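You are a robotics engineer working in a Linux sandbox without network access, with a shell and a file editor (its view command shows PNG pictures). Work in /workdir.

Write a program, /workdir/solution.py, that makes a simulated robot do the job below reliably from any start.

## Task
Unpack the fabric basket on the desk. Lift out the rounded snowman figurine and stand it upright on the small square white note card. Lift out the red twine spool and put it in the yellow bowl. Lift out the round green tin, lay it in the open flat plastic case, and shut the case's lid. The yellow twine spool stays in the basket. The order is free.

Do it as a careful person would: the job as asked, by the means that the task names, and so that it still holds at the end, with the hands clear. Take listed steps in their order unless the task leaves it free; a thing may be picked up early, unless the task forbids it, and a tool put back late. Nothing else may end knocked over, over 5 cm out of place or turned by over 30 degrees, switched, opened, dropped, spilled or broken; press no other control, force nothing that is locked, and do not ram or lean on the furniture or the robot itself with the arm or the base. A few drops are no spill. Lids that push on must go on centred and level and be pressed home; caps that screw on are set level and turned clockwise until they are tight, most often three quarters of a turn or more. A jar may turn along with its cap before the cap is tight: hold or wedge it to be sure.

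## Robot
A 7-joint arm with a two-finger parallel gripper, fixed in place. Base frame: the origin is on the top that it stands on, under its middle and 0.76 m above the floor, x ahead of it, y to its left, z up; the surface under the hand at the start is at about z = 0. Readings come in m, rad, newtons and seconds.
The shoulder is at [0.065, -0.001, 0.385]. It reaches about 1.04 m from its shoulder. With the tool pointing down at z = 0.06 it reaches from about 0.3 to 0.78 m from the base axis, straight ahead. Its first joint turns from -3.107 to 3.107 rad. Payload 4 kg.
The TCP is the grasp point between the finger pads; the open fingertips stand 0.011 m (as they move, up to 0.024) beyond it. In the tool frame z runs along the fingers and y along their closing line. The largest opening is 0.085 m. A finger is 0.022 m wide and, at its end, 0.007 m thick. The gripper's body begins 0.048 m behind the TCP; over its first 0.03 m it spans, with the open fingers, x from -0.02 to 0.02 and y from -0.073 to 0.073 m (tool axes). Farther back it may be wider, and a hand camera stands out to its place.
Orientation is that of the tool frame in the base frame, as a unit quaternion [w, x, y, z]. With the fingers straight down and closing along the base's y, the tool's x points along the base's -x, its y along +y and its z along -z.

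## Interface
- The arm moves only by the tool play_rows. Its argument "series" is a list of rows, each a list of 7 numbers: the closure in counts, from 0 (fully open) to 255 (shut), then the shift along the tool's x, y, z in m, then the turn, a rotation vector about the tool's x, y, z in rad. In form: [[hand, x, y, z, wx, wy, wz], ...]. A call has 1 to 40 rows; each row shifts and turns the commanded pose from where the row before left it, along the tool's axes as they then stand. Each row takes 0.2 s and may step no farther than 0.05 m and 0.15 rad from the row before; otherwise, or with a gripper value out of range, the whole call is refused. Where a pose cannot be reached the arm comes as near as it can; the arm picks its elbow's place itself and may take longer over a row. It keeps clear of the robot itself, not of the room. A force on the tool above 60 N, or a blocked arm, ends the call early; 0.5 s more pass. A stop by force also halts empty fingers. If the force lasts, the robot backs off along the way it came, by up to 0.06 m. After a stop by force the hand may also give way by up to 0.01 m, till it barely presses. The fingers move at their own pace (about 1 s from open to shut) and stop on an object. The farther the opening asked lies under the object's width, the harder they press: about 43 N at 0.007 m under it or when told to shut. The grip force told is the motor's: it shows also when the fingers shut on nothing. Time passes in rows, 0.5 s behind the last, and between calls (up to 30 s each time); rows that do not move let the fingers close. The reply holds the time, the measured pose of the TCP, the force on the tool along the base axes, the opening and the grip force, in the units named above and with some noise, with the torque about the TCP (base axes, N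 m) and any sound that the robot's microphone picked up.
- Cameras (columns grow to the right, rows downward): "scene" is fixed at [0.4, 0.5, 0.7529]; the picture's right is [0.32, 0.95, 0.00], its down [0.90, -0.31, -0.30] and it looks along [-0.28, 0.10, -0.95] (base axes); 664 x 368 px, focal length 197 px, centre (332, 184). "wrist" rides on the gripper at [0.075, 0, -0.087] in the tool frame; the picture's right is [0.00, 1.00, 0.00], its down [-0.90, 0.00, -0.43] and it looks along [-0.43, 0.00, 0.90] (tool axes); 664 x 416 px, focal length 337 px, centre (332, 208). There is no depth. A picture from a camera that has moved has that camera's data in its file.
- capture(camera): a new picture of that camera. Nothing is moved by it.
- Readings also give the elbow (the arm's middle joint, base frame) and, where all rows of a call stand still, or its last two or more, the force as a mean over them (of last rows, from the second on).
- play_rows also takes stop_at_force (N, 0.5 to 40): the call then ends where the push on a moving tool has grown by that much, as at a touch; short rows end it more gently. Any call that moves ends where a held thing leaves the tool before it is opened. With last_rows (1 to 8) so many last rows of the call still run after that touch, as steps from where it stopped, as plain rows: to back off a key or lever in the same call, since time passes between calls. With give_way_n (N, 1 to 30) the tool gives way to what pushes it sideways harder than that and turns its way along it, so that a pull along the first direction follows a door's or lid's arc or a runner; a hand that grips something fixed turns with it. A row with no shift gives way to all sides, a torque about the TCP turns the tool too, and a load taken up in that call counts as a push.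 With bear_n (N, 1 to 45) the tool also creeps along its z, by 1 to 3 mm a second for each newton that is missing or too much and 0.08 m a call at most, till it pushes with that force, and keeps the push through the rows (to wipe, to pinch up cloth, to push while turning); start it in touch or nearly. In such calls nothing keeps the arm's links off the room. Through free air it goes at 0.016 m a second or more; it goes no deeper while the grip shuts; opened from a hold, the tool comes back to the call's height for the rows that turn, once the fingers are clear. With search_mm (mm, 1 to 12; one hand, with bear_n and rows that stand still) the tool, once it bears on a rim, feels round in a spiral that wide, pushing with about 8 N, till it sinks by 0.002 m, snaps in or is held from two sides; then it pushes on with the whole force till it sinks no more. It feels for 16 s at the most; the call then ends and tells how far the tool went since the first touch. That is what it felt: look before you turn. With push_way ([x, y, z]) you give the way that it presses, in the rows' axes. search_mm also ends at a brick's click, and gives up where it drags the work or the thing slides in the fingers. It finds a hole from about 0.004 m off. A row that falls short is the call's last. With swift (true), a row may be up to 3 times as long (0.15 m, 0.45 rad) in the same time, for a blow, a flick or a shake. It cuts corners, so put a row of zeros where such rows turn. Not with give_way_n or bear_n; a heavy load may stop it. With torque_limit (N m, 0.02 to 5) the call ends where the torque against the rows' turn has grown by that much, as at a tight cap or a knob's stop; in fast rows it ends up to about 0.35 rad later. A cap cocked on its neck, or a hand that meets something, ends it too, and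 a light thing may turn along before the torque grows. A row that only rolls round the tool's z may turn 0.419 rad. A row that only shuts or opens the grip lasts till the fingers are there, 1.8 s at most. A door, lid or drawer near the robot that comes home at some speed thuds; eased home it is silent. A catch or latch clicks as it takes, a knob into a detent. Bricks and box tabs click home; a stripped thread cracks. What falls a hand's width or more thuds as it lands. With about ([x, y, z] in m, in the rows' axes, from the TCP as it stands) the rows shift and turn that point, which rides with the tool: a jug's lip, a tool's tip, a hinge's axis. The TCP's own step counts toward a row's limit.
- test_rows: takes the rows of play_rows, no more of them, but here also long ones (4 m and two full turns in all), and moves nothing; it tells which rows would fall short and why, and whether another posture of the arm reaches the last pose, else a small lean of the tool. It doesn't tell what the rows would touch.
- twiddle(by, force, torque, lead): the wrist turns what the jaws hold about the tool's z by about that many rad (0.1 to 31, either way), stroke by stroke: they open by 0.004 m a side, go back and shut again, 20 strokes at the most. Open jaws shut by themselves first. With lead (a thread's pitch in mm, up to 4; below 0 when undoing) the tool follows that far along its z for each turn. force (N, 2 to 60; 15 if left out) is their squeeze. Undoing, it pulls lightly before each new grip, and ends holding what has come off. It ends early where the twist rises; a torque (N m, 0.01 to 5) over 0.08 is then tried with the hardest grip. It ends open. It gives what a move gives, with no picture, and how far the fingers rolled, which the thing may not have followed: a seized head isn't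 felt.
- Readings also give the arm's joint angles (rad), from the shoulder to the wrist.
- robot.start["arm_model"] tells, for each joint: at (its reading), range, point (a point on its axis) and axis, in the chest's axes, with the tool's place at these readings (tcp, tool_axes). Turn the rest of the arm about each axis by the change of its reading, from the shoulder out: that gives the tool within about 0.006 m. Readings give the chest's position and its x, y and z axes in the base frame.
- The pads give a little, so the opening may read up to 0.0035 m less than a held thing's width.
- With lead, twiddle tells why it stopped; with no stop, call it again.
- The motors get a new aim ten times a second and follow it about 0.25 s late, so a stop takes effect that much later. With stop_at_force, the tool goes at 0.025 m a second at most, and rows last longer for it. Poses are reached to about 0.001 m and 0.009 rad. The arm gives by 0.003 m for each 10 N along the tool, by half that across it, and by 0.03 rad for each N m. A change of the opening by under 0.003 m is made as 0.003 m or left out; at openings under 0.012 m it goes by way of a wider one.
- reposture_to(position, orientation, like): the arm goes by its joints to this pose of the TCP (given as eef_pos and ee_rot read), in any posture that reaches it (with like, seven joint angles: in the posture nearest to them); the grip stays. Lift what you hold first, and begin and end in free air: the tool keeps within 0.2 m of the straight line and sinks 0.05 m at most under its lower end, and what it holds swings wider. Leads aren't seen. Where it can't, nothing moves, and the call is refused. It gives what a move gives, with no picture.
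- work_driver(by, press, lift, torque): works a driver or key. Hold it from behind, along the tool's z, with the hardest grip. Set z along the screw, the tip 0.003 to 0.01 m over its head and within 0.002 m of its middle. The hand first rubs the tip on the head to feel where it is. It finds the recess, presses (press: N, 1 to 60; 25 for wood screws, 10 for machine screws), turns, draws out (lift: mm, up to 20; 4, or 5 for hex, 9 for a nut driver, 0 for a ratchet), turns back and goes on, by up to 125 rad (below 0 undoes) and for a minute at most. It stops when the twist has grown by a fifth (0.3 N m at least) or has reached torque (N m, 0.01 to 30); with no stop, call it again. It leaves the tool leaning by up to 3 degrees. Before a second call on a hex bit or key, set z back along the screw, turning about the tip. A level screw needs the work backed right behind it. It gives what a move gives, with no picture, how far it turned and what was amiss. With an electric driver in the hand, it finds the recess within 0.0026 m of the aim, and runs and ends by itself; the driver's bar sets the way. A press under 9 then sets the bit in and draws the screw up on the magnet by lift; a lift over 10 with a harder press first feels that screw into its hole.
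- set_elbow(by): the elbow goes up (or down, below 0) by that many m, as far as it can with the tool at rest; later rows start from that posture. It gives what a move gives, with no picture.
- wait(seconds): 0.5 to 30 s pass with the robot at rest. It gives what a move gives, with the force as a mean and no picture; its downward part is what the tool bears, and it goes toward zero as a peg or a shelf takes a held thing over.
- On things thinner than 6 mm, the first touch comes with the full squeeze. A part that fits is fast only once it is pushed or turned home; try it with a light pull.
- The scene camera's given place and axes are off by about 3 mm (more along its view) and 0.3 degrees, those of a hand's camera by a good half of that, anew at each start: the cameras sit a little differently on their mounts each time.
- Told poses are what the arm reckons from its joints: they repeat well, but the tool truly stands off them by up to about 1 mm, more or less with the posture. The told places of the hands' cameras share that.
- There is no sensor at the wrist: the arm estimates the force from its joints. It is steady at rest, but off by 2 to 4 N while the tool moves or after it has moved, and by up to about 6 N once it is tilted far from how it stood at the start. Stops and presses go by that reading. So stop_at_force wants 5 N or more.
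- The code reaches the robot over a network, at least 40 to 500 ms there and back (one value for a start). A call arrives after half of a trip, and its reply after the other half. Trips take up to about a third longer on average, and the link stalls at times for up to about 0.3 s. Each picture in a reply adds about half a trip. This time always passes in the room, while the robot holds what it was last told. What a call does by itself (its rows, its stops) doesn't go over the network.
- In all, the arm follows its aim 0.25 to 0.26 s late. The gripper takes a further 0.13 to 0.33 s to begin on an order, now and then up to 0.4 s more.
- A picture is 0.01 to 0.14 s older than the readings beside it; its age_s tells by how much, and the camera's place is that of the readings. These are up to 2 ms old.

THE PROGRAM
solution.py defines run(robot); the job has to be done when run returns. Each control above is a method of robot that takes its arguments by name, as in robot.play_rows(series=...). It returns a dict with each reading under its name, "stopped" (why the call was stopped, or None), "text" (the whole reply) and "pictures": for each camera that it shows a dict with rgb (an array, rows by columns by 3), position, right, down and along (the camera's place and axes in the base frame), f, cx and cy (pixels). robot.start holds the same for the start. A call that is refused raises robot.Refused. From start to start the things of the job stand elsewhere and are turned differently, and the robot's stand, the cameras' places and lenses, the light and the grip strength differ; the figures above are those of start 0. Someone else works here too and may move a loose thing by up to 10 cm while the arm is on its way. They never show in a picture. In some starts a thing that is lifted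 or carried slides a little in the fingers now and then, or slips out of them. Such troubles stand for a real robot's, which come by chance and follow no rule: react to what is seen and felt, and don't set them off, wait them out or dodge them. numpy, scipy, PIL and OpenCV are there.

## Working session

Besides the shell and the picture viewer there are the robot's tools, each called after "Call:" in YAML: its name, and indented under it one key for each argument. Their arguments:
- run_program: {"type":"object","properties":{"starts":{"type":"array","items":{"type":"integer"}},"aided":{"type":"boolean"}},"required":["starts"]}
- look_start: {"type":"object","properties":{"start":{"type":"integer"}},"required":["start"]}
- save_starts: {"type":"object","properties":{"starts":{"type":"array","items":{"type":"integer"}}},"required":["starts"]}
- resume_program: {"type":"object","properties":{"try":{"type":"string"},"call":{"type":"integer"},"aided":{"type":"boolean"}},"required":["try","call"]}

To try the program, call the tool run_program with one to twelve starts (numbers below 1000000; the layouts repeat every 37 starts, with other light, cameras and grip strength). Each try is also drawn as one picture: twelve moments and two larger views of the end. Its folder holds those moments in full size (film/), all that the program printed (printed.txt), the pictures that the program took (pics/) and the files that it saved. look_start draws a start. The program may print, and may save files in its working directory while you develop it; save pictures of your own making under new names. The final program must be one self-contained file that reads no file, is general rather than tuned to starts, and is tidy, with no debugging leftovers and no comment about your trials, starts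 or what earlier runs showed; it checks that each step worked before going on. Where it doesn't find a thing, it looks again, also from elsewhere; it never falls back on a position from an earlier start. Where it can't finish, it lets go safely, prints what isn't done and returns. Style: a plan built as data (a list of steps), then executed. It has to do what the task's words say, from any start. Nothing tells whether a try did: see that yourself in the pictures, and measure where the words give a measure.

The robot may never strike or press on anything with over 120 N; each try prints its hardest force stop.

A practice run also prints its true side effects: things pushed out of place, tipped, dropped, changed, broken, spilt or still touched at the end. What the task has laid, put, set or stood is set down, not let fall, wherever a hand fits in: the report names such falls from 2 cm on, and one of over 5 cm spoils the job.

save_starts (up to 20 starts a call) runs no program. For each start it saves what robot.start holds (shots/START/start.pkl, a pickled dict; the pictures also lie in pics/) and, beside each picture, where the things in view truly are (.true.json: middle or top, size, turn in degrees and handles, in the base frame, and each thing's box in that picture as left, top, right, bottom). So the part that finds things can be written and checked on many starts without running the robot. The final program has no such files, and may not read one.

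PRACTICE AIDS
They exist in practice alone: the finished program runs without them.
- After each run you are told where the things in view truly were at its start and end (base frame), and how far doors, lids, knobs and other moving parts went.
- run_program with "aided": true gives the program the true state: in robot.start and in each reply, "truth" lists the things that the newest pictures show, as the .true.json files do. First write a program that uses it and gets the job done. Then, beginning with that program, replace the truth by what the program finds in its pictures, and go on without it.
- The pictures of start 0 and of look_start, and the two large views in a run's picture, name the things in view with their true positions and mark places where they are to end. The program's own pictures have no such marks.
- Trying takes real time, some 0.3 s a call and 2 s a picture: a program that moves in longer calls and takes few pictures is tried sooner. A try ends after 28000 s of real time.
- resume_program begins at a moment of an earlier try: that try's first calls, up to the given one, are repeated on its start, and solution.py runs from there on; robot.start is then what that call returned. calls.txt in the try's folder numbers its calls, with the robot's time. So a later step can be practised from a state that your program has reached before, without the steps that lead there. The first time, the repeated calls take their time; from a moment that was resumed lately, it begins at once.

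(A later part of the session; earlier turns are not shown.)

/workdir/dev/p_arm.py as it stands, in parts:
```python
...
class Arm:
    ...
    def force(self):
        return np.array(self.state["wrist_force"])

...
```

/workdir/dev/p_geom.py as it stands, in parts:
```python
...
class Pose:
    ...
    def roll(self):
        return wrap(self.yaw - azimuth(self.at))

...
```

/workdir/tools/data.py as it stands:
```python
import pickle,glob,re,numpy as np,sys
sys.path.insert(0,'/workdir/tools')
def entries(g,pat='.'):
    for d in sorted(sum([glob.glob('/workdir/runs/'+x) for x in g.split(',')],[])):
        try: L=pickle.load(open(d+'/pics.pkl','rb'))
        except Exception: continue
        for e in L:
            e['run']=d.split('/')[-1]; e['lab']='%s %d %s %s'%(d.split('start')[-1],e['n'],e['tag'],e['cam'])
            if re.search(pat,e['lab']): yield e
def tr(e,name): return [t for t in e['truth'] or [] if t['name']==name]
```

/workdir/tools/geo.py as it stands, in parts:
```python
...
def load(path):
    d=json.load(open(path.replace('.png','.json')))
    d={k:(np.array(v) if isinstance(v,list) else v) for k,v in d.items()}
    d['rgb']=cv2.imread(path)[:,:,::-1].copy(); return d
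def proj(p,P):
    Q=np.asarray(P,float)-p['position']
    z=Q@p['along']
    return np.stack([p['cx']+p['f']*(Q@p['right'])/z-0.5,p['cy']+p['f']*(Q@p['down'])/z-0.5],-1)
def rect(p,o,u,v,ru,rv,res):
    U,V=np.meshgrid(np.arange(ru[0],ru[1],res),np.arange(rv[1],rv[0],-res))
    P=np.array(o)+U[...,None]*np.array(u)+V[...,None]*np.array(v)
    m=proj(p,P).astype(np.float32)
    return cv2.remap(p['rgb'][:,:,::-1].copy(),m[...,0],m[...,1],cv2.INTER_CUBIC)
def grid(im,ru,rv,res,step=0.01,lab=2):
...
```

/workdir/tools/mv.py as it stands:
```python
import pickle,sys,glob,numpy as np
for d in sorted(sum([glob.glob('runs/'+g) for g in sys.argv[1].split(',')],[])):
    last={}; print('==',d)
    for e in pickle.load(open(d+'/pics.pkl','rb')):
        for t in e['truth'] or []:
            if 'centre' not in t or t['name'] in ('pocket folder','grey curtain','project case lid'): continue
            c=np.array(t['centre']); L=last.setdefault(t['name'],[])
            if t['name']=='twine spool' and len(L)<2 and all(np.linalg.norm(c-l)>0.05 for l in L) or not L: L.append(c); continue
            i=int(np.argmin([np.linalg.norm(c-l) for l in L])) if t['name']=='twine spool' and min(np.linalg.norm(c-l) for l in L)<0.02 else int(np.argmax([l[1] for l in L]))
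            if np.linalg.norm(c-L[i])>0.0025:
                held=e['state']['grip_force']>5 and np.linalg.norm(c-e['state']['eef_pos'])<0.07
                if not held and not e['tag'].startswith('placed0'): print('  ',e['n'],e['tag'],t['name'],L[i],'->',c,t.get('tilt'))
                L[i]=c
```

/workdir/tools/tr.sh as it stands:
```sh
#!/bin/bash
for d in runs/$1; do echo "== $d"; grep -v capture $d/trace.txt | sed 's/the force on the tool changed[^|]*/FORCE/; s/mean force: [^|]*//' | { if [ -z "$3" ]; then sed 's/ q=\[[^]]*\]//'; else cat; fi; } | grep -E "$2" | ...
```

```bash
cd /workdir; bash tools/tr.sh '010_start37' '.' q | tail -42 | cut -c1-215; bash tools/tr.sh '010_*' 'LOST|BLOCK|left the|reach|moved|lying|grasp' | grep -v 'moved ring tin \[0.[23].*0.049\]' | cut -c1-170 | grep -v 'moved' | head -60
```

```text
    # touch at 0.2052
90 play touch t=167.4 p=[0.2479, 0.2753, 0.2453] F=[-0.4, 0.4, -1.1] w=0.0824 g=0.1 q=[3.1, -0.9, 1.6, 2.1, 0.9, 1.2, -1.9] | heard: thud
91 play placed0 ring tin t=168.8 p=[0.2477, 0.2747, 0.3465] F=[-0.4, 1.3, -1.7] w=0.0824 g=0.0 q=[3.0, -0.8, 1.4, 1.9, 0.7, 1.4, -1.8] 
    # moved ring tin [0.247, 0.271, 0.237] [0.253, 0.265, 0.064] 90
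93 play placed1 ring tin t=170.8 p=[0.2488, 0.2729, 0.2487] F=[-0.4, 0.4, 0.5] w=0.0824 g=0.0 q=[3.1, -0.9, 1.6, 2.1, 0.8, 1.2, -1.9] out of reach, approached as far as the arm can: row 4 (row 4: joint 1 at its end 
95 play case2 t=173.5 p=[0.2417, 0.2907, 0.338] F=[0.3, -0.1, 0.4] w=0.0824 g=0.0 q=[3.1, -0.6, 1.6, 1.9, 0.6, 1.3, -1.4] out of reach, approached as far as the arm can: row 7 (row 7: joint 1 at its end (1 is at the
97 play lid top t=175.0 p=[0.2427, 0.291, 0.3362] F=[-0.3, 1.1, 0.1] w=0.0365 g=1.4 q=[3.1, -0.6, 1.6, 1.9, 0.6, 1.3, -1.4] out of reach, approached as far as the arm can: row 2 (row 2: joint 1 at its end (1 is at t
99 play lid t=176.4 p=[0.242, 0.2916, 0.3357] F=[-0.3, 0.5, -1.2] w=0.0 g=29.7 q=[3.1, -0.6, 1.6, 1.9, 0.6, 1.2, -1.3] out of reach, approached as far as the arm can: row 1 (row 1: joint 1 at its end (1 is at the sh
100 play lid t=177.3 p=[0.2428, 0.2935, 0.336] F=[0.2, -0.8, -0.9] w=0.0 g=29.7 q=[3.1, -0.6, 1.6, 1.9, 0.6, 1.2, -1.3] out of reach, approached as far as the arm can: row 1 (row 1: joint 1 at its end (1 is at the s
102 play lid 45 t=178.7 p=[0.2429, 0.2933, 0.336] F=[-0.1, -0.7, -0.8] w=0.0 g=29.8 q=[3.1, -0.6, 1.6, 1.9, 0.6, 1.2, -1.3] out of reach, approached as far as the arm can: row 1 (row 1: joint 1 at its end (1 is at t
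104 play press 10 t=180.8 p=[0.2451, 0.2962, 0.3322] F=[-0.3, 1.5, -0.6] w=0.0 g=29.8 q=[3.1, -0.5, 1.7, 1.9, 0.5, 1.2, -1.3] out of reach, approached as far as the arm can: row 5 (row 5: joint 1 at its end (1 is at
105 play press 10 t=181.9 p=[0.2449, 0.2959, 0.3296] F=[-0.1, 1.5, -0.6] w=0.0 g=30.4 q=[3.1, -0.6, 1.6, 2.0, 0.6, 1.2, -1.4] out of reach, approached as far as the arm can: row 1 (row 1: joint 1 at its end (1 is at
106 play press 10 t=182.9 p=[0.2454, 0.297, 0.3286] F=[-0.4, 0.2, -0.2] w=0.0 g=30.1 q=[3.1, -0.6, 1.6, 2.0, 0.6, 1.2, -1.4] out of reach, approached as far as the arm can: row 1 (row 1: joint 1 at its end (1 is at 
107 play press 10 t=183.9 p=[0.2458, 0.2977, 0.3274] F=[-2.0, 0.6, -1.3] w=0.0 g=29.6 q=[3.1, -0.6, 1.6, 2.0, 0.6, 1.2, -1.4] out of reach, approached as far as the arm can: row 1 (row 1: joint 1 at its end (1 is at
    # lid 10 80.0 0.2439
109 play lid 0 t=185.2 p=[0.2464, 0.2974, 0.3254] F=[-0.9, 1.5, -1.3] w=0.0 g=30.4 q=[3.1, -0.6, 1.6, 2.0, 0.6, 1.2, -1.4] out of reach, approached as far as the arm can: row 1 (row 1: joint 1 at its end (1 is at th
110 play press 16 t=189.1 p=[0.2513, 0.3025, 0.3105] F=[-0.3, 0.6, 0.3] w=0.0 g=29.5 q=[3.1, -0.6, 1.7, 2.0, 0.6, 1.1, -1.5] out of reach, approached as far as the arm can: row 16 (row 16: joint 1 at its end (1 is a
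111 play press 16 t=190.2 p=[0.2512, 0.3027, 0.3094] F=[-1.0, 0.7, 0.9] w=0.0 g=29.8 q=[3.1, -0.6, 1.6, 2.0, 0.7, 1.1, -1.6] out of reach, approached as far as the arm can: row 1 (row 1: joint 1 at its end (1 is at 
112 play press 16 t=191.2 p=[0.2513, 0.3026, 0.3095] F=[-0.9, 0.7, 1.1] w=0.0 g=29.6 q=[3.1, -0.6, 1.6, 2.0, 0.7, 1.1, -1.6] out of reach, approached as far as the arm can: row 1 (row 1: joint 1 at its end (1 is at 
113 play press 16 t=192.2 p=[0.2526, 0.3031, 0.3084] F=[-2.1, 0.9, 0.4] w=0.0 g=30.3 q=[3.1, -0.6, 1.6, 2.0, 0.7, 1.1, -1.7] out of reach, approached as far as the arm can: row 1 (row 1: joint 1 at its end (1 is at 
    # lid 16 80.0 0.2249
115 play lid 0 t=193.6 p=[0.2526, 0.3031, 0.3084] F=[-2.1, 0.9, 0.5] w=0.0 g=29.8 q=[3.1, -0.6, 1.6, 2.0, 0.7, 1.1, -1.7] out of reach, approached as far as the arm can: row 1 (row 1: joint 1 at its end (1 is at the
116 play press 24 t=194.5 p=[0.2526, 0.3031, 0.3084] F=[-2.1, 1.0, 0.3] w=0.0 g=30.1 q=[3.1, -0.6, 1.6, 2.0, 0.7, 1.1, -1.7] out of reach, approached as far as the arm can: row 1 (row 1: joint 1 at its end (1 is at 
117 play press 24 t=195.4 p=[0.2533, 0.3041, 0.3086] F=[-1.3, 0.4, -0.4] w=0.0 g=30.1 q=[3.1, -0.6, 1.6, 2.0, 0.7, 1.1, -1.7] out of reach, approached as far as the arm can: row 1 (row 1: joint 1 at its end (1 is at
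118 play press 24 t=196.4 p=[0.2545, 0.3049, 0.3073] F=[-0.8, 0.3, 0.6] w=0.0 g=30.2 q=[3.1, -0.6, 1.6, 2.0, 0.7, 1.1, -1.7] out of reach, approached as far as the arm can: row 1 (row 1: joint 1 at its end (1 is at 
119 play press 24 t=197.3 p=[0.2556, 0.3059, 0.3065] F=[-0.4, 1.2, -0.3] w=0.0 g=29.5 q=[3.1, -0.6, 1.6, 2.0, 0.7, 1.1, -1.7] out of reach, approached as far as the arm can: row 1 (row 1: joint 1 at its end (1 is at
    # lid 24 80.0 0.223
121 play lid 0 t=198.6 p=[0.2557, 0.3059, 0.3065] F=[-0.3, 1.2, -0.5] w=0.0 g=30.1 q=[3.1, -0.6, 1.6, 2.0, 0.7, 1.1, -1.7] out of reach, approached as far as the arm can: row 1 (row 1: joint 1 at its end (1 is at th
122 play press 32 t=199.6 p=[0.2557, 0.3059, 0.3065] F=[-0.2, 1.1, -0.3] w=0.0 g=30.3 q=[3.1, -0.6, 1.6, 2.0, 0.7, 1.1, -1.7] out of reach, approached as far as the arm can: row 1 (row 1: joint 1 at its end (1 is at
123 play press 32 t=200.6 p=[0.2557, 0.3059, 0.3065] F=[-0.2, 1.3, -0.6] w=0.0 g=30.0 q=[3.1, -0.6, 1.6, 2.0, 0.7, 1.1, -1.7] out of reach, approached as far as the arm can: row 1 (row 1: joint 1 at its end (1 is at
124 play press 32 t=201.6 p=[0.256, 0.3066, 0.3054] F=[0.3, 1.1, -1.0] w=0.0 g=30.0 q=[3.1, -0.6, 1.6, 2.0, 0.8, 1.1, -1.7] out of reach, approached as far as the arm can: row 1 (row 1: joint 1 at its end (1 is at t
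125 play press 32 t=202.6 p=[0.2576, 0.3076, 0.3052] F=[0.6, 0.8, -0.9] w=0.0 g=29.7 q=[3.1, -0.7, 1.6, 2.0, 0.8, 1.1, -1.7] out of reach, approached as far as the arm can: row 1 (row 1: joint 1 at its end (1 is at 
    # lid 32 80.0 0.2217
127 play lid 0 t=203.9 p=[0.2574, 0.3076, 0.3052] F=[0.5, 0.7, -0.9] w=0.0 g=30.0 q=[3.1, -0.7, 1.6, 2.0, 0.8, 1.1, -1.7] out of reach, approached as far as the arm can: row 1 (row 1: joint 1 at its end (1 is at the
128 play press 40 t=204.9 p=[0.2574, 0.3076, 0.3052] F=[0.5, 0.8, -0.9] w=0.0 g=30.0 q=[3.1, -0.7, 1.6, 2.0, 0.8, 1.1, -1.7] out of reach, approached as far as the arm can: row 1 (row 1: joint 1 at its end (1 is at 
129 play press 40 t=205.8 p=[0.2574, 0.3076, 0.3052] F=[0.6, 0.8, -0.8] w=0.0 g=29.6 q=[3.1, -0.7, 1.6, 2.0, 0.8, 1.1, -1.7] out of reach, approached as far as the arm can: row 1 (row 1: joint 1 at its end (1 is at 
130 play press 40 t=207.0 p=[0.2579, 0.3085, 0.3041] F=[0.9, 0.0, -0.3] w=0.0 g=29.9 q=[3.1, -0.6, 1.6, 2.0, 0.8, 1.1, -1.7] out of reach, approached as far as the arm can: row 1 (row 1: joint 1 at its end (1 is at 
131 play press 40 t=208.0 p=[0.2594, 0.3087, 0.3034] F=[-1.0, 0.4, -0.6] w=0.0 g=30.0 q=[3.1, -0.7, 1.6, 2.0, 0.8, 1.1, -1.7] out of reach, approached as far as the arm can: row 1 (row 1: joint 1 at its end (1 is at
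    # lid 40 80.0 0.2199
133 play lid 0 t=209.3 p=[0.2594, 0.3087, 0.3033] F=[-0.8, 0.4, -0.7] w=0.0 g=30.0 q=[3.1, -0.7, 1.6, 2.0, 0.8, 1.1, -1.7] out of reach, approached as far as the arm can: row 1 (row 1: joint 1 at its end (1 is at th
134 play shut0 t=210.3 p=[0.2594, 0.3087, 0.3033] F=[-0.8, 0.4, -0.3] w=0.0 g=30.0 q=[3.1, -0.7, 1.6, 2.0, 0.8, 1.1, -1.7] out of reach, approached as far as the arm can: row 1 (row 1: joint 1 at its end (1 is at th
136 play shut1 t=212.1 p=[0.2595, 0.3088, 0.3032] F=[0.0, 0.3, -0.4] w=0.0736 g=0.1 q=[3.1, -0.7, 1.6, 2.0, 0.8, 1.1, -1.7] out of reach, approached as far as the arm can: row 1 (row 1: joint 1 at its end (1 is at t
== runs/010_start37
    # grasp 0.0103 [-174.  -16.]
    # grasp 0.0104 [-102.  -12.]
    # grasp 0.0117 [-141.   -4.]
    # grasp 0.0052 [ 6. -8.]
82 play carry t=159.7 p=[0.2452, 0.2706, 0.2499] F=[-0.6, 0.5, -1.3] w=0.0688 g=36.9 out of reach, approached as far as the arm can: row 6 (row 6: joint 1 at its end (1 i
84 play held2 ring tin t=161.2 p=[0.2459, 0.2714, 0.2494] F=[-0.9, 0.1, -0.7] w=0.0688 g=37.3 out of reach, approached as far as the arm can: row 1 (row 1: joint 1 at its
86 play held3 ring tin t=162.7 p=[0.2462, 0.2725, 0.2492] F=[-0.9, -0.1, -0.4] w=0.0688 g=37.2 out of reach, approached as far as the arm can: row 1 (row 1: joint 1 at it
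87 play touch t=163.9 p=[0.2464, 0.2728, 0.2476] F=[0.7, 0.1, -1.4] w=0.0688 g=37.5 out of reach, approached as far as the arm can: row 2 (row 2: joint 1 at its end (1 is
88 play touch t=165.0 p=[0.2467, 0.2743, 0.2467] F=[0.1, 0.6, -1.1] w=0.0688 g=37.1 out of reach, approached as far as the arm can: row 1 (row 1: joint 1 at its end (1 is
89 play touch t=165.9 p=[0.248, 0.2753, 0.2452] F=[-0.3, 0.4, -1.6] w=0.0688 g=36.8 out of reach, approached as far as the arm can: row 1 (row 1: joint 1 at its end (1 is
93 play placed1 ring tin t=170.8 p=[0.2488, 0.2729, 0.2487] F=[-0.4, 0.4, 0.5] w=0.0824 g=0.0 out of reach, approached as far as the arm can: row 4 (row 4: joint 1 at its
95 play case2 t=173.5 p=[0.2417, 0.2907, 0.338] F=[0.3, -0.1, 0.4] w=0.0824 g=0.0 out of reach, approached as far as the arm can: row 7 (row 7: joint 1 at its end (1 is a
97 play lid top t=175.0 p=[0.2427, 0.291, 0.3362] F=[-0.3, 1.1, 0.1] w=0.0365 g=1.4 out of reach, approached as far as the arm can: row 2 (row 2: joint 1 at its end (1 is
99 play lid t=176.4 p=[0.242, 0.2916, 0.3357] F=[-0.3, 0.5, -1.2] w=0.0 g=29.7 out of reach, approached as far as the arm can: row 1 (row 1: joint 1 at its end (1 is at t
100 play lid t=177.3 p=[0.2428, 0.2935, 0.336] F=[0.2, -0.8, -0.9] w=0.0 g=29.7 out of reach, approached as far as the arm can: row 1 (row 1: joint 1 at its end (1 is at 
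102 play lid 45 t=178.7 p=[0.2429, 0.2933, 0.336] F=[-0.1, -0.7, -0.8] w=0.0 g=29.8 out of reach, approached as far as the arm can: row 1 (row 1: joint 1 at its end (1 is
104 play press 10 t=180.8 p=[0.2451, 0.2962, 0.3322] F=[-0.3, 1.5, -0.6] w=0.0 g=29.8 out of reach, approached as far as the arm can: row 5 (row 5: joint 1 at its end (1 
105 play press 10 t=181.9 p=[0.2449, 0.2959, 0.3296] F=[-0.1, 1.5, -0.6] w=0.0 g=30.4 out of reach, approached as far as the arm can: row 1 (row 1: joint 1 at its end (1 
106 play press 10 t=182.9 p=[0.2454, 0.297, 0.3286] F=[-0.4, 0.2, -0.2] w=0.0 g=30.1 out of reach, approached as far as the arm can: row 1 (row 1: joint 1 at its end (1 i
107 play press 10 t=183.9 p=[0.2458, 0.2977, 0.3274] F=[-2.0, 0.6, -1.3] w=0.0 g=29.6 out of reach, approached as far as the arm can: row 1 (row 1: joint 1 at its end (1 
109 play lid 0 t=185.2 p=[0.2464, 0.2974, 0.3254] F=[-0.9, 1.5, -1.3] w=0.0 g=30.4 out of reach, approached as far as the arm can: row 1 (row 1: joint 1 at its end (1 is 
110 play press 16 t=189.1 p=[0.2513, 0.3025, 0.3105] F=[-0.3, 0.6, 0.3] w=0.0 g=29.5 out of reach, approached as far as the arm can: row 16 (row 16: joint 1 at its end (1
111 play press 16 t=190.2 p=[0.2512, 0.3027, 0.3094] F=[-1.0, 0.7, 0.9] w=0.0 g=29.8 out of reach, approached as far as the arm can: row 1 (row 1: joint 1 at its end (1 i
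112 play press 16 t=191.2 p=[0.2513, 0.3026, 0.3095] F=[-0.9, 0.7, 1.1] w=0.0 g=29.6 out of reach, approached as far as the arm can: row 1 (row 1: joint 1 at its end (1 i
113 play press 16 t=192.2 p=[0.2526, 0.3031, 0.3084] F=[-2.1, 0.9, 0.4] w=0.0 g=30.3 out of reach, approached as far as the arm can: row 1 (row 1: joint 1 at its end (1 i
115 play lid 0 t=193.6 p=[0.2526, 0.3031, 0.3084] F=[-2.1, 0.9, 0.5] w=0.0 g=29.8 out of reach, approached as far as the arm can: row 1 (row 1: joint 1 at its end (1 is a
116 play press 24 t=194.5 p=[0.2526, 0.3031, 0.3084] F=[-2.1, 1.0, 0.3] w=0.0 g=30.1 out of reach, approached as far as the arm can: row 1 (row 1: joint 1 at its end (1 i
117 play press 24 t=195.4 p=[0.2533, 0.3041, 0.3086] F=[-1.3, 0.4, -0.4] w=0.0 g=30.1 out of reach, approached as far as the arm can: row 1 (row 1: joint 1 at its end (1 
118 play press 24 t=196.4 p=[0.2545, 0.3049, 0.3073] F=[-0.8, 0.3, 0.6] w=0.0 g=30.2 out of reach, approached as far as the arm can: row 1 (row 1: joint 1 at its end (1 i
119 play press 24 t=197.3 p=[0.2556, 0.3059, 0.3065] F=[-0.4, 1.2, -0.3] w=0.0 g=29.5 out of reach, approached as far as the arm can: row 1 (row 1: joint 1 at its end (1 
121 play lid 0 t=198.6 p=[0.2557, 0.3059, 0.3065] F=[-0.3, 1.2, -0.5] w=0.0 g=30.1 out of reach, approached as far as the arm can: row 1 (row 1: joint 1 at its end (1 is 
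122 play press 32 t=199.6 p=[0.2557, 0.3059, 0.3065] F=[-0.2, 1.1, -0.3] w=0.0 g=30.3 out of reach, approached as far as the arm can: row 1 (row 1: joint 1 at its end (1 
123 play press 32 t=200.6 p=[0.2557, 0.3059, 0.3065] F=[-0.2, 1.3, -0.6] w=0.0 g=30.0 out of reach, approached as far as the arm can: row 1 (row 1: joint 1 at its end (1 
124 play press 32 t=201.6 p=[0.256, 0.3066, 0.3054] F=[0.3, 1.1, -1.0] w=0.0 g=30.0 out of reach, approached as far as the arm can: row 1 (row 1: joint 1 at its end (1 is
125 play press 32 t=202.6 p=[0.2576, 0.3076, 0.3052] F=[0.6, 0.8, -0.9] w=0.0 g=29.7 out of reach, approached as far as the arm can: row 1 (row 1: joint 1 at its end (1 i
127 play lid 0 t=203.9 p=[0.2574, 0.3076, 0.3052] F=[0.5, 0.7, -0.9] w=0.0 g=30.0 out of reach, approached as far as the arm can: row 1 (row 1: joint 1 at its end (1 is a
128 play press 40 t=204.9 p=[0.2574, 0.3076, 0.3052] F=[0.5, 0.8, -0.9] w=0.0 g=30.0 out of reach, approached as far as the arm can: row 1 (row 1: joint 1 at its end (1 i
129 play press 40 t=205.8 p=[0.2574, 0.3076, 0.3052] F=[0.6, 0.8, -0.8] w=0.0 g=29.6 out of reach, approached as far as the arm can: row 1 (row 1: joint 1 at its end (1 i
130 play press 40 t=207.0 p=[0.2579, 0.3085, 0.3041] F=[0.9, 0.0, -0.3] w=0.0 g=29.9 out of reach, approached as far as the arm can: row 1 (row 1: joint 1 at its end (1 i
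131 play press 40 t=208.0 p=[0.2594, 0.3087, 0.3034] F=[-1.0, 0.4, -0.6] w=0.0 g=30.0 out of reach, approached as far as the arm can: row 1 (row 1: joint 1 at its end (1 
133 play lid 0 t=209.3 p=[0.2594, 0.3087, 0.3033] F=[-0.8, 0.4, -0.7] w=0.0 g=30.0 out of reach, approached as far as the arm can: row 1 (row 1: joint 1 at its end (1 is 
134 play shut0 t=210.3 p=[0.2594, 0.3087, 0.3033] F=[-0.8, 0.4, -0.3] w=0.0 g=30.0 out of reach, approached as far as the arm can: row 1 (row 1: joint 1 at its end (1 is 
136 play shut1 t=212.1 p=[0.2595, 0.3088, 0.3032] F=[0.0, 0.3, -0.4] w=0.0736 g=0.1 out of reach, approached as far as the arm can: row 1 (row 1: joint 1 at its end (1 is
== runs/010_start38
    # grasp 0.0103 [-174.  -16.]
39 play find red t=70.4 p=[0.703, 0.1384, 0.2959] F=[-1.0, -0.8, -0.3] w=0.0672 g=0.0 out of reach, approached as far as the arm can: row 1 (row 1: joint 4 at its end (1 
    # grasp 0.0112 [-102.  -12.]
    # grasp 0.0052 [ 6. -8.]
== runs/010_start41
    # grasp 0.0103 [-174.  -16.]
    # grasp 0.0112 [-102.  -12.]
    # grasp 0.0052 [ 6. -8.]
== runs/010_start42
    # grasp 0.0109 [-174.  -16.]
    # grasp 0.0104 [-102.  -12.]
    # grasp 0.0055 [ 9. -4.]
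== runs/010_start43
    # grasp 0.0109 [-174.  -16.]
    # grasp 0.0104 [-102.  -12.]
```

```bash
cd /workdir && cat > tools/t.py <<'E'
import sys,glob,re
# usage: t.py RUNGLOB regex [fields: p F w q x] [maxlines]
f=sys.argv[3] if len(sys.argv)>3 else 'pwx'; mx=int(sys.argv[4]) if len(sys.argv)>4 else 40; n=0
for d in sorted(sum([glob.glob('/workdir/runs/'+g) for g in sys.argv[1].split(',')],[])):
    s=d.split('start')[-1]
    for l in open(d+'/trace.txt'):
        l=l.rstrip()
        if ' capture ' in l or not re.search(sys.argv[2],l): continue
        m=re.match(r'(\d+) (\w+) (.*?) t=(\S+) p=(\[.*?\]) F=(\[.*?\]) w=(\S+) g=(\S+) q=(\[.*?\]) ?(.*)',l)
        if m:
            x=re.sub(r'mean force[^|]*','',m[10]); x=re.sub(r'the force on the tool changed[^|]*','FORCE',x); x=re.sub(r'out of reach, approached as far as the arm can: row \d+ ','REACH',x)
            o='%s %s %s'%(s,m[1],m[3][:18])+(' t'+m[4] if 't' in f else '')+(' '+m[5].replace(' ','') if 'p' in f else '')+(' F'+m[6].replace(' ','') if 'F' in f else '')+(' w'+m[7] if 'w' in f else '')+(' q'+m[9].replace(' ','') if 'q' in f else '')+(' '+x[:70] if 'x' in f else '')
        else: o=s+' '+l.strip()[:200]
        print(o); n+=1
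        if n>=mx: sys.exit()
E
python3 tools/t.py 010_start37 'play (v2|case1|card2|find|near|carry|placed1|held2)' q 22; python3 tools/t.py '010_start[345][2-9],010_start41' 'LOST|BLOCK|left the|lying|heard: thud' pwx 20; python3 tools/mv.py '010_start[345][1-69],010_start38,010_start48' | cut -c1-130
```

```text
37 4 v2 q[0.1,-0.1,-0.2,2.3,-0.5,0.8,1.3]
37 8 case1 q[0.8,0.2,-0.2,2.0,-0.5,0.8,1.4]
37 14 card2 q[0.7,0.8,0.9,1.4,-0.6,1.3,-0.6]
37 16 find snowman figur q[0.3,0.4,-0.0,1.7,-0.1,1.3,2.9]
37 23 near snowman figur q[0.6,0.5,0.2,2.4,0.4,-0.0,2.4]
37 24 near snowman figur q[0.6,0.5,0.2,2.4,0.4,-0.0,2.3]
37 28 carry q[0.7,0.5,0.1,1.5,0.2,1.1,1.6]
37 30 held2 snowman figu q[0.5,0.7,0.2,1.7,0.3,0.7,1.7]
37 37 placed1 snowman fi q[0.0,0.8,-0.1,1.1,-0.2,1.5,2.2]
37 39 find red q[1.6,0.6,1.2,1.8,-0.3,1.3,-2.0]
37 46 near red q[1.2,0.3,0.9,2.3,-0.7,0.6,-1.5]
37 47 find red q[1.3,0.6,1.2,1.7,-0.4,1.5,-2.4]
37 54 near red q[1.0,0.9,0.8,2.3,-1.4,0.6,-1.5]
37 55 near red q[1.0,0.9,0.8,2.3,-1.5,0.6,-1.5]
37 59 carry q[1.0,0.8,1.0,1.4,-0.8,1.3,-2.0]
37 61 held2 red q[1.0,1.0,0.9,1.6,-1.0,1.0,-1.8]
37 68 placed1 red q[0.8,1.1,1.0,0.6,-0.7,1.9,-2.4]
37 70 find ring tin q[1.8,-0.3,0.8,2.4,0.6,0.9,-1.3]
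37 77 near ring tin q[3.1,-1.0,2.4,2.4,1.4,0.6,-1.8]
37 78 near ring tin q[3.1,-1.0,2.4,2.4,1.4,0.6,-1.8]
37 82 carry q[3.1,-0.9,1.6,2.1,0.8,1.2,-1.9]
37 84 held2 ring tin q[3.1,-0.9,1.6,2.1,0.8,1.2,-1.9]
37 90 touch [0.2479,0.2753,0.2453] w0.0824 | heard: thud
46 72 held0 ring tin [0.3459,0.2128,0.1633] w0.0397 stopped in row 6: the held thing left the tool; the commanded pose is 
46 # LOST
46 87 held0 ring tin [0.3624,0.2166,0.1577] w0.0459 stopped in row 5: the held thing left the tool; the commanded pose is 
46 # LOST
== runs/010_start38
== runs/010_start41
== runs/010_start42
== runs/010_start43
== runs/010_start46
   73 held1 ring tin ring tin [0.339 0.212 0.049] -> [0.343 0.216 0.049] 0
   88 held1 ring tin ring tin [0.343 0.216 0.049] -> [0.355 0.218 0.049] 0
== runs/010_start48
== runs/010_start49
== runs/010_start52
== runs/010_start54
```

```bash
cd /workdir && cat > /tmp/a.py <<'E'
import sys; sys.path.insert(0,'tools')
from data import *
from scipy.spatial.transform import Rotation
cur=None
for e in entries('008_*,009_*,010_*','held[0-3]'):
    n=e['tag'][6:]; n='twine spool' if n=='red' else n
    s=e['state']; R=Rotation.from_quat(np.roll(s['ee_rot'],-1)).as_matrix()
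    T=tr(e,n)
    if not T: continue
    d=min([R.T@(np.array(t['centre'])-s['eef_pos']) for t in T],key=np.linalg.norm)
    if 'held0' in e['tag']: d0=d; g=s['grip_force']
    elif np.linalg.norm(d-d0)>0.0022: print(e['lab'],np.round(d0*1000),np.round(d*1000),g,s['grip_width'],[t.get('tilt') for t in T])
E
python3 /tmp/a.py | head -30; python3 tools/t.py '010_start[345][1-9]' 'press.*click|lid 1[06]|lid [234][0-9] 0' pFx 30 | grep -v '^37' | cut -c1-110 | grep click
```

```text
17 50 held2 red wrist [ 3.  1. 12.] [ 1.  0. 13.] 22.1 0.046 [0, 0]
17 71 held1 ring tin wrist [ 1.  0. 12.] [ 10.   0. 109.] 21.4 0.0572 [0]
41 31 held3 snowman figurine wrist [11. -0. 36.] [11.  0. 41.] 26.8 0.0401 [1]
46 73 held1 ring tin wrist [ 1. -0. 12.] [  6.  -4. 114.] 19.8 0.0397 [0]
46 88 held1 ring tin wrist [ 3. -0. 12.] [ 15.  -1. 108.] 20.2 0.0459 [0]
52 54 held3 red wrist [ 3.  1. 11.] [ 2. -1. 12.] 31.0 0.0466 [0, 0]
38 94 press 10 [0.3392,0.403,0.0804] F[-0.2,-0.7,0.8] heard: click | stopped in row 13: FORCE
41 97 press 16 [0.2318,0.5104,0.0846] F[-0.4,-0.8,-0.6] heard: click | stopped in row 10: FORCE
42 100 press 24 [0.2662,0.4762,0.0803] F[-0.5,0.2,3.6] heard: click | stopped in row 14: FORCE
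43 97 press 16 [0.1669,0.6043,0.0806] F[1.2,-2.1,1.3] heard: click | stopped in row 13: FORCE
46 124 press 10 [0.304,0.4396,0.0796] F[0.5,-2.0,2.5] heard: click | stopped in row 13: FORCE
48 97 press 16 [0.1964,0.476,0.0806] F[-0.3,1.4,0.9] heard: click | stopped in row 12: FORCE
49 97 press 16 [0.1963,0.4038,0.0848] F[-1.3,0.3,0.9] heard: click | stopped in row 10: FORCE
52 97 press 16 [0.3021,0.37,0.0804] F[-2.2,-2.2,2.2] heard: click | stopped in row 12: FORCE
54 94 press 10 [0.1627,0.4392,0.0807] F[-0.4,0.4,1.8] heard: click | stopped in row 13: FORCE
```

```bash
cd /workdir && cat > /tmp/a.py <<'E'
import sys; sys.path.insert(0,'tools')
from data import *
o={}
for e in entries('008_*,009_*,010_*','held0'):
    o.setdefault(e['run'][9:],[]).append((e['state']['grip_force'],e['state']['grip_width']))
for k,v in o.items(): print(k,v)
E
python3 /tmp/a.py; python3 tools/t.py 010_start46 'ring tin|carry' tpFw 24 | grep -E 'held|carry|near'; python3 - <<'E'
import json
for t in json.load(open('/workdir/shots/3/pics/000_wrist.true.json'))['things']:
    if 'tin' in t['name']: print(t)
E
```

```text
3 [(32.9, 0.0411), (33.6, 0.0476), (33.8, 0.0689)]
14 [(36.6, 0.0412), (37.3, 0.0456), (37.1, 0.0688)]
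17 [(20.7, 0.0412), (22.1, 0.046), (21.4, 0.0688), (21.5, 0.0688)]
20 [(37.6, 0.0412), (37.9, 0.0481), (37.6, 0.0688)]
8 [(25.1, 0.0412), (27.0, 0.0476), (27.0, 0.0688)]
37 [(36.5, 0.0413), (36.9, 0.048), (37.3, 0.0688)]
38 [(23.4, 0.0413), (24.9, 0.0467), (24.7, 0.0689)]
41 [(26.8, 0.0413), (27.8, 0.0468), (27.5, 0.0689)]
42 [(25.0, 0.0413), (25.9, 0.0469), (25.6, 0.0686)]
43 [(35.3, 0.0413), (34.7, 0.0467), (34.9, 0.0688)]
46 [(19.7, 0.0408), (20.1, 0.0467), (19.8, 0.0689), (20.2, 0.068), (20.2, 0.0656)]
48 [(35.6, 0.0407), (36.5, 0.0467), (36.3, 0.0688)]
49 [(34.2, 0.0412), (35.5, 0.0468), (35.6, 0.0688)]
52 [(28.9, 0.0411), (31.0, 0.0466), (31.2, 0.0688)]
54 [(30.5, 0.0412), (31.1, 0.0468), (31.3, 0.0688)]
46 28 carry t49.1 [0.5924,0.2674,0.3344] F[1.3,0.5,-1.2] w0.0408
46 51 carry t92.0 [0.6419,0.3241,0.2656] F[-1.0,1.2,-0.2] w0.0448
46 69 near ring tin t122.7 [0.339,0.2121,0.0607] F[-0.2,0.2,-1.0] w0.0824
46 70 near ring tin t124.6 [0.3388,0.2119,0.0608] F[0.3,0.4,-0.7] w0.0689
46 72 held0 ring tin t126.5 [0.3459,0.2128,0.1633] F[0.7,0.3,-1.3] w0.0397
46 74 held1 ring tin t128.7 [0.346,0.2127,0.1633] F[0.7,0.8,-1.1] w0.0821
46 84 near ring tin t148.3 [0.3415,0.2159,0.0611] F[1.5,-2.1,-0.2] w0.0821
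46 85 near ring tin t150.0 [0.3421,0.2156,0.0613] F[-0.1,-1.4,-0.5] w0.068
46 87 held0 ring tin t151.9 [0.3624,0.2166,0.1577] F[-0.7,-0.3,-1.7] w0.0459
46 89 held1 ring tin t154.1 [0.3626,0.2163,0.1582] F[0.5,-0.1,0.4] w0.0821
46 99 near ring tin t174.1 [0.3557,0.2184,0.0609] F[1.0,-0.7,1.1] w0.0821
46 100 near ring tin t176.1 [0.3547,0.2186,0.0613] F[0.1,-1.4,0.9] w0.0656
46 102 held0 ring tin t178.8 [0.3685,0.2162,0.2495] F[-0.9,0.7,0.2] w0.0656
46 104 carry t182.4 [0.2421,0.4909,0.2484] F[-1.0,0.5,-0.6] w0.0656
46 106 held2 ring tin t184.6 [0.2598,0.4841,0.1005] F[0.5,0.5,1.1] w0.0656
46 108 held3 ring tin t185.9 [0.2571,0.4848,0.065] F[0.3,-0.2,-1.0] w0.0656
{'name': 'ring tin', 'centre': [0.375, 0.177, 0.049], 'size': [0.069, 0.066, 0.024], 'yaw': 135.0, 'tilt': 0, 'foot_top_z': [0.037, 0.061], 'box': [338, 53, 384, 102]}
```

```bash
cd /workdir && cat > /tmp/a.py <<'E'
import sys; sys.path.insert(0,'tools')
from data import *; from geo import *; import cv2
cols=[]
for run in ('010_start37','010_start38','010_start41','010_start42','010_start46','010_start49','010_start52','010_start54'):
    ims=[]
    for e in entries(run,'(v1 wrist|v2|find snow|over snow)'):
        t=tr(e,'snowman figurine')[0]; c=np.array(t['centre']); p=e['pic']
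        uv=proj(p,c); s=p['f']*0.075/((c-p['position'])@p['along'])
        M=np.array([[110/s,0,110-110/s*uv[0]],[0,110/s,110-110/s*uv[1]]])
        ims.append(cv2.warpAffine(p['rgb'][:,:,::-1].copy(),M,(220,220),flags=cv2.INTER_CUBIC))
    cols.append(np.vstack(ims[:4]))
cv2.imwrite('view/s.jpg',np.hstack(cols))
E
python3 /tmp/a.py
```

```text
(no output)
```

View /workdir/view/s.jpg

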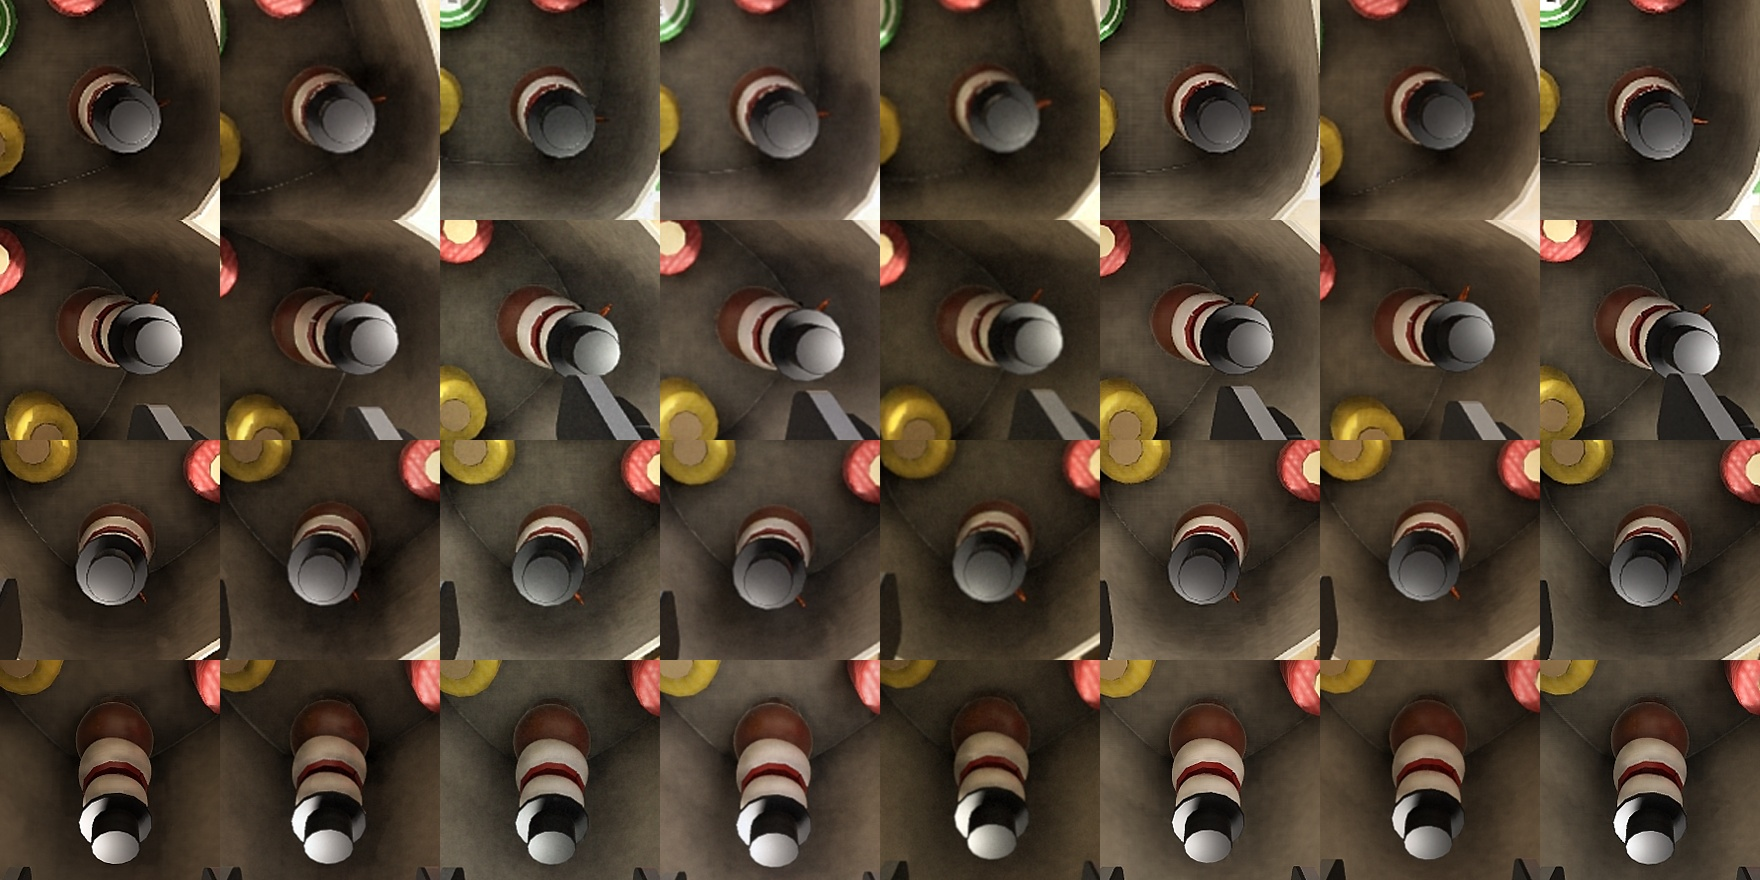

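```bash
cd /workdir && cat > /tmp/a.py <<'E'
import sys; sys.path.insert(0,'tools')
from data import *; from geo import *; import cv2
def crop(e,name,half,pick=0):
    T=sorted(tr(e,name),key=lambda t:-t['centre'][1]); c=np.array(T[pick]['centre']); p=e['pic']
    uv=proj(p,c); s=p['f']*half/((c-p['position'])@p['along'])
    M=np.array([[100/s,0,100-100/s*uv[0]],[0,100/s,100-100/s*uv[1]]])
    return cv2.warpAffine(p['rgb'][:,:,::-1].copy(),M,(200,200),flags=cv2.INTER_CUBIC)
rows=[]
for run in ('010_start38','010_start41','010_start54'):
    E={e['tag']:e for e in entries(run,'wrist')}
    rows.append(np.hstack([crop(E[t],n,h) for t,n,h in (('find red','twine spool',.05),('over red','twine spool',.05),('near red','twine spool',.05),('find ring tin','ring tin',.05),('over ring tin','ring tin',.05),('near ring tin','ring tin',.05),('placed1 red','glazed bowl',.08),('placed1 ring tin','ring tin',.06),('placed1 snowman figurine','snowman figurine',.07))]))
cv2.imwrite('view/s.jpg',np.vstack(rows))
E
python3 /tmp/a.py
```

```text
(no output)
```

View /workdir/view/s.jpg

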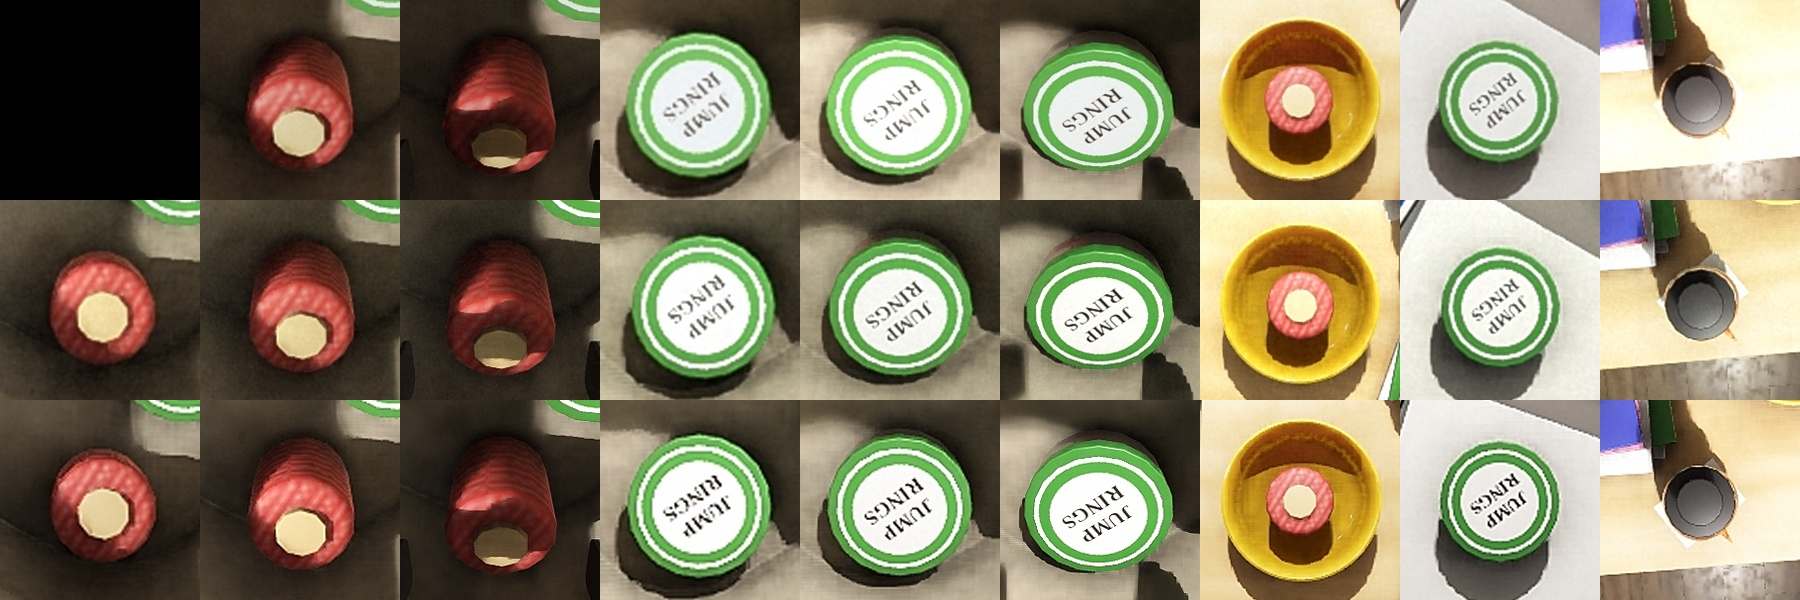

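```bash
cd /workdir && cat > /tmp/a.py <<'E'
import sys; sys.path.insert(0,'tools')
from data import *; from geo import *; import cv2
A=np.linspace(0,2*np.pi,24,endpoint=False); R=np.stack([np.cos(A),np.sin(A),0*A],1)
S={}; prof={}
def samp(p,P):
    m=proj(p,P).astype(np.float32).reshape(-1,1,2); return cv2.remap(p['rgb'].astype(np.float32),m[...,0],m[...,1],cv2.INTER_LINEAR)[:,0]
def add(k,p,P):
    c=samp(p,P)+8; S.setdefault(k,[]).append(np.median(np.stack([np.log(c[:,0]/c[:,1]),np.log(c[:,1]/c[:,2]),c.max(1)-8],1),0))
for e in entries('009_*,010_*','(v1 wrist|v2|over snow|bowl wrist|card wrist|case1)'):
    p=e['pic']; foot=lambda t:np.array([*t['centre'][:2],t['foot_top_z'][0]]); Z=np.array([0,0,1.])
    if e['tag'] in('v1','v2'):
        sp=sorted(tr(e,'twine spool'),key=lambda t:-t['centre'][1]); b=foot(tr(e,'fabric basket')[0]); b[2]=.037
        add('red',p,foot(sp[0])+Z*.058+R*.018); add('core',p,foot(sp[0])+Z*.062+R*.007); add('yel',p,foot(sp[1])+Z*.058+R*.018)
        t=foot(tr(e,'ring tin')[0]); add('green',p,t+Z*.024+R*.0318); add('label',p,t+Z*.024+R*.02); add('floor',p,b+R*.01)
        for h in (45,135,225,315): add('wall%d'%h,p,b+Z*.13+np.array([np.cos(np.radians(h)),np.sin(np.radians(h)),0])*(.112 if h in(135,315) else .096)+R*.001)
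        add('hat',p,foot(tr(e,'snowman figurine')[0])+Z*.144+R*.007)
    if e['tag'].startswith('over'):
        s=foot(tr(e,'snowman figurine')[0]); d=p['position']-s; d[2]=0; d/=np.linalg.norm(d)
        for k,z,r in(('brown',.04,.028),('cream',.075,.024),('scarf',.088,.02)): add(k,p,s+Z*z+d*r+R*.0007)
    if e['tag']=='bowl':
        s=foot(tr(e,'glazed bowl')[0]); add('bowl',p,s+Z*.03+R*.04); add('bowlfloor',p,s+Z*.008+R*.01); add('desk',p,s+np.array([.085,0,0])+R*.005)
    if e['tag']=='card':
        s=foot(tr(e,'note card')[0]); add('card',p,s+R*.012); add('bycard',p,s+R*.044)
    if e['tag']=='case1' and tr(e,'pearl pack'):
        s=foot(tr(e,'pearl pack')[0]); add('pearl',p,s+Z*.01+R*.012); add('pad',p,foot(tr(e,'paper pad')[0])+Z*.01+R*.02)
for k,v in S.items(): print(k.ljust(9),*[np.round(np.percentile(np.array(v)[:,i],[0,50,100]),2) for i in range(3)])
E
python3 /tmp/a.py
```

```text
red       [0.66 0.73 0.83] [0.03 0.11 0.17] [162.83 204.51 242.91]
core      [0.05 0.09 0.18] [0.21 0.28 0.36] [209.65 238.74 255.  ]
yel       [0.14 0.2  0.35] [0.91 0.97 1.08] [109.17 145.01 208.11]
green     [-0.46 -0.34 -0.18] [0.41 0.56 0.73] [116.75 149.26 200.69]
label     [-0.02 -0.    0.04] [0.01 0.05 0.15] [218.68 246.42 255.  ]
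floor     [0.07 0.13 0.26] [0.15 0.22 0.34] [ 45.35  75.08 103.97]
wall45    [0.09 0.14 0.27] [0.18 0.23 0.35] [ 79.99 106.22 158.82]
wall135   [0.02 0.05 0.16] [0.07 0.13 0.2 ] [184.27 223.52 254.81]
wall225   [0.03 0.07 0.17] [0.07 0.14 0.21] [172.24 211.02 230.87]
wall315   [0.02 0.1  0.27] [-0.06  0.16  0.34] [ 28.56 108.2  159.61]
hat       [-0.03  0.02  0.12] [-0.06  0.02  0.08] [ 66.11  99.5  160.64]
pearl     [-0.56 -0.5  -0.28] [-0.69 -0.64 -0.5 ] [ 91.87 152.46 188.01]
pad       [-0.01  0.01  0.1 ] [-0.01  0.03  0.09] [155.37 224.07 254.46]
bowl      [0.08 0.14 0.18] [0.98 1.21 1.43] [220.92 247.62 254.43]
bowlfloor [0.03 0.08 0.15] [0.68 0.89 1.2 ] [224.88 254.24 254.98]
desk      [0.   0.06 0.12] [0.12 0.18 0.27] [226.48 252.89 255.  ]
card      [-0.02 -0.    0.04] [-0.01  0.    0.02] [226.91 254.79 255.  ]
bycard    [-0.    0.02  0.1 ] [0.08 0.13 0.23] [222.16 251.84 255.  ]
brown     [0.19 0.49 0.65] [0.16 0.34 0.44] [11.12 61.67 78.42]
cream     [0.09 0.17 0.28] [0.14 0.22 0.31] [ 21.13 136.96 158.35]
scarf     [0.06 0.14 0.74] [0.05 0.16 0.29] [ 15.24 141.09 194.39]
```

```bash
cd /workdir && cat > /tmp/a.py <<'E'
import sys; sys.path.insert(0,'tools')
from data import *; from geo import *; import cv2
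acc={}
for e in entries('009_*,010_*','case1'):
    c=[t for t in tr(e,'project case') if 'top' in t]; l=tr(e,'project case lid')
    if not c or not l: continue
    c=np.array(c[0]['top']); l=l[0]; f=np.array(l['handles'][0])-l['pivot']; f[2]=0; f/=np.linalg.norm(f); al=np.array([-f[1],f[0],0]); c[2]=0
    k='n' if f[0]>0 else 'f'
    acc.setdefault(k,[]).append(rect(e['pic'],c+[0,0,.05],al,-f,(-.19,.19),(-.135,.135),.0006).astype(float))
    a=np.radians(80); out=f*np.cos(a)+np.array([0,0,np.sin(a)])
    if k=='n': acc.setdefault('l',[]).append(rect(e['pic'],c-f*.111+[0,0,.052],al,out,(-.19,.19),(-.02,.25),.0006).astype(float))
ims=[grid(gam(np.mean(acc[k],0).astype(np.uint8),.9),(-.19,.19),(-.135,.135) if k!='l' else (-.02,.25),.0006,.02,2)[:450,:633] for k in 'nfl']
cv2.imwrite('view/s.jpg',np.hstack(ims))
E
python3 /tmp/a.py
```

```text
(no output)
```

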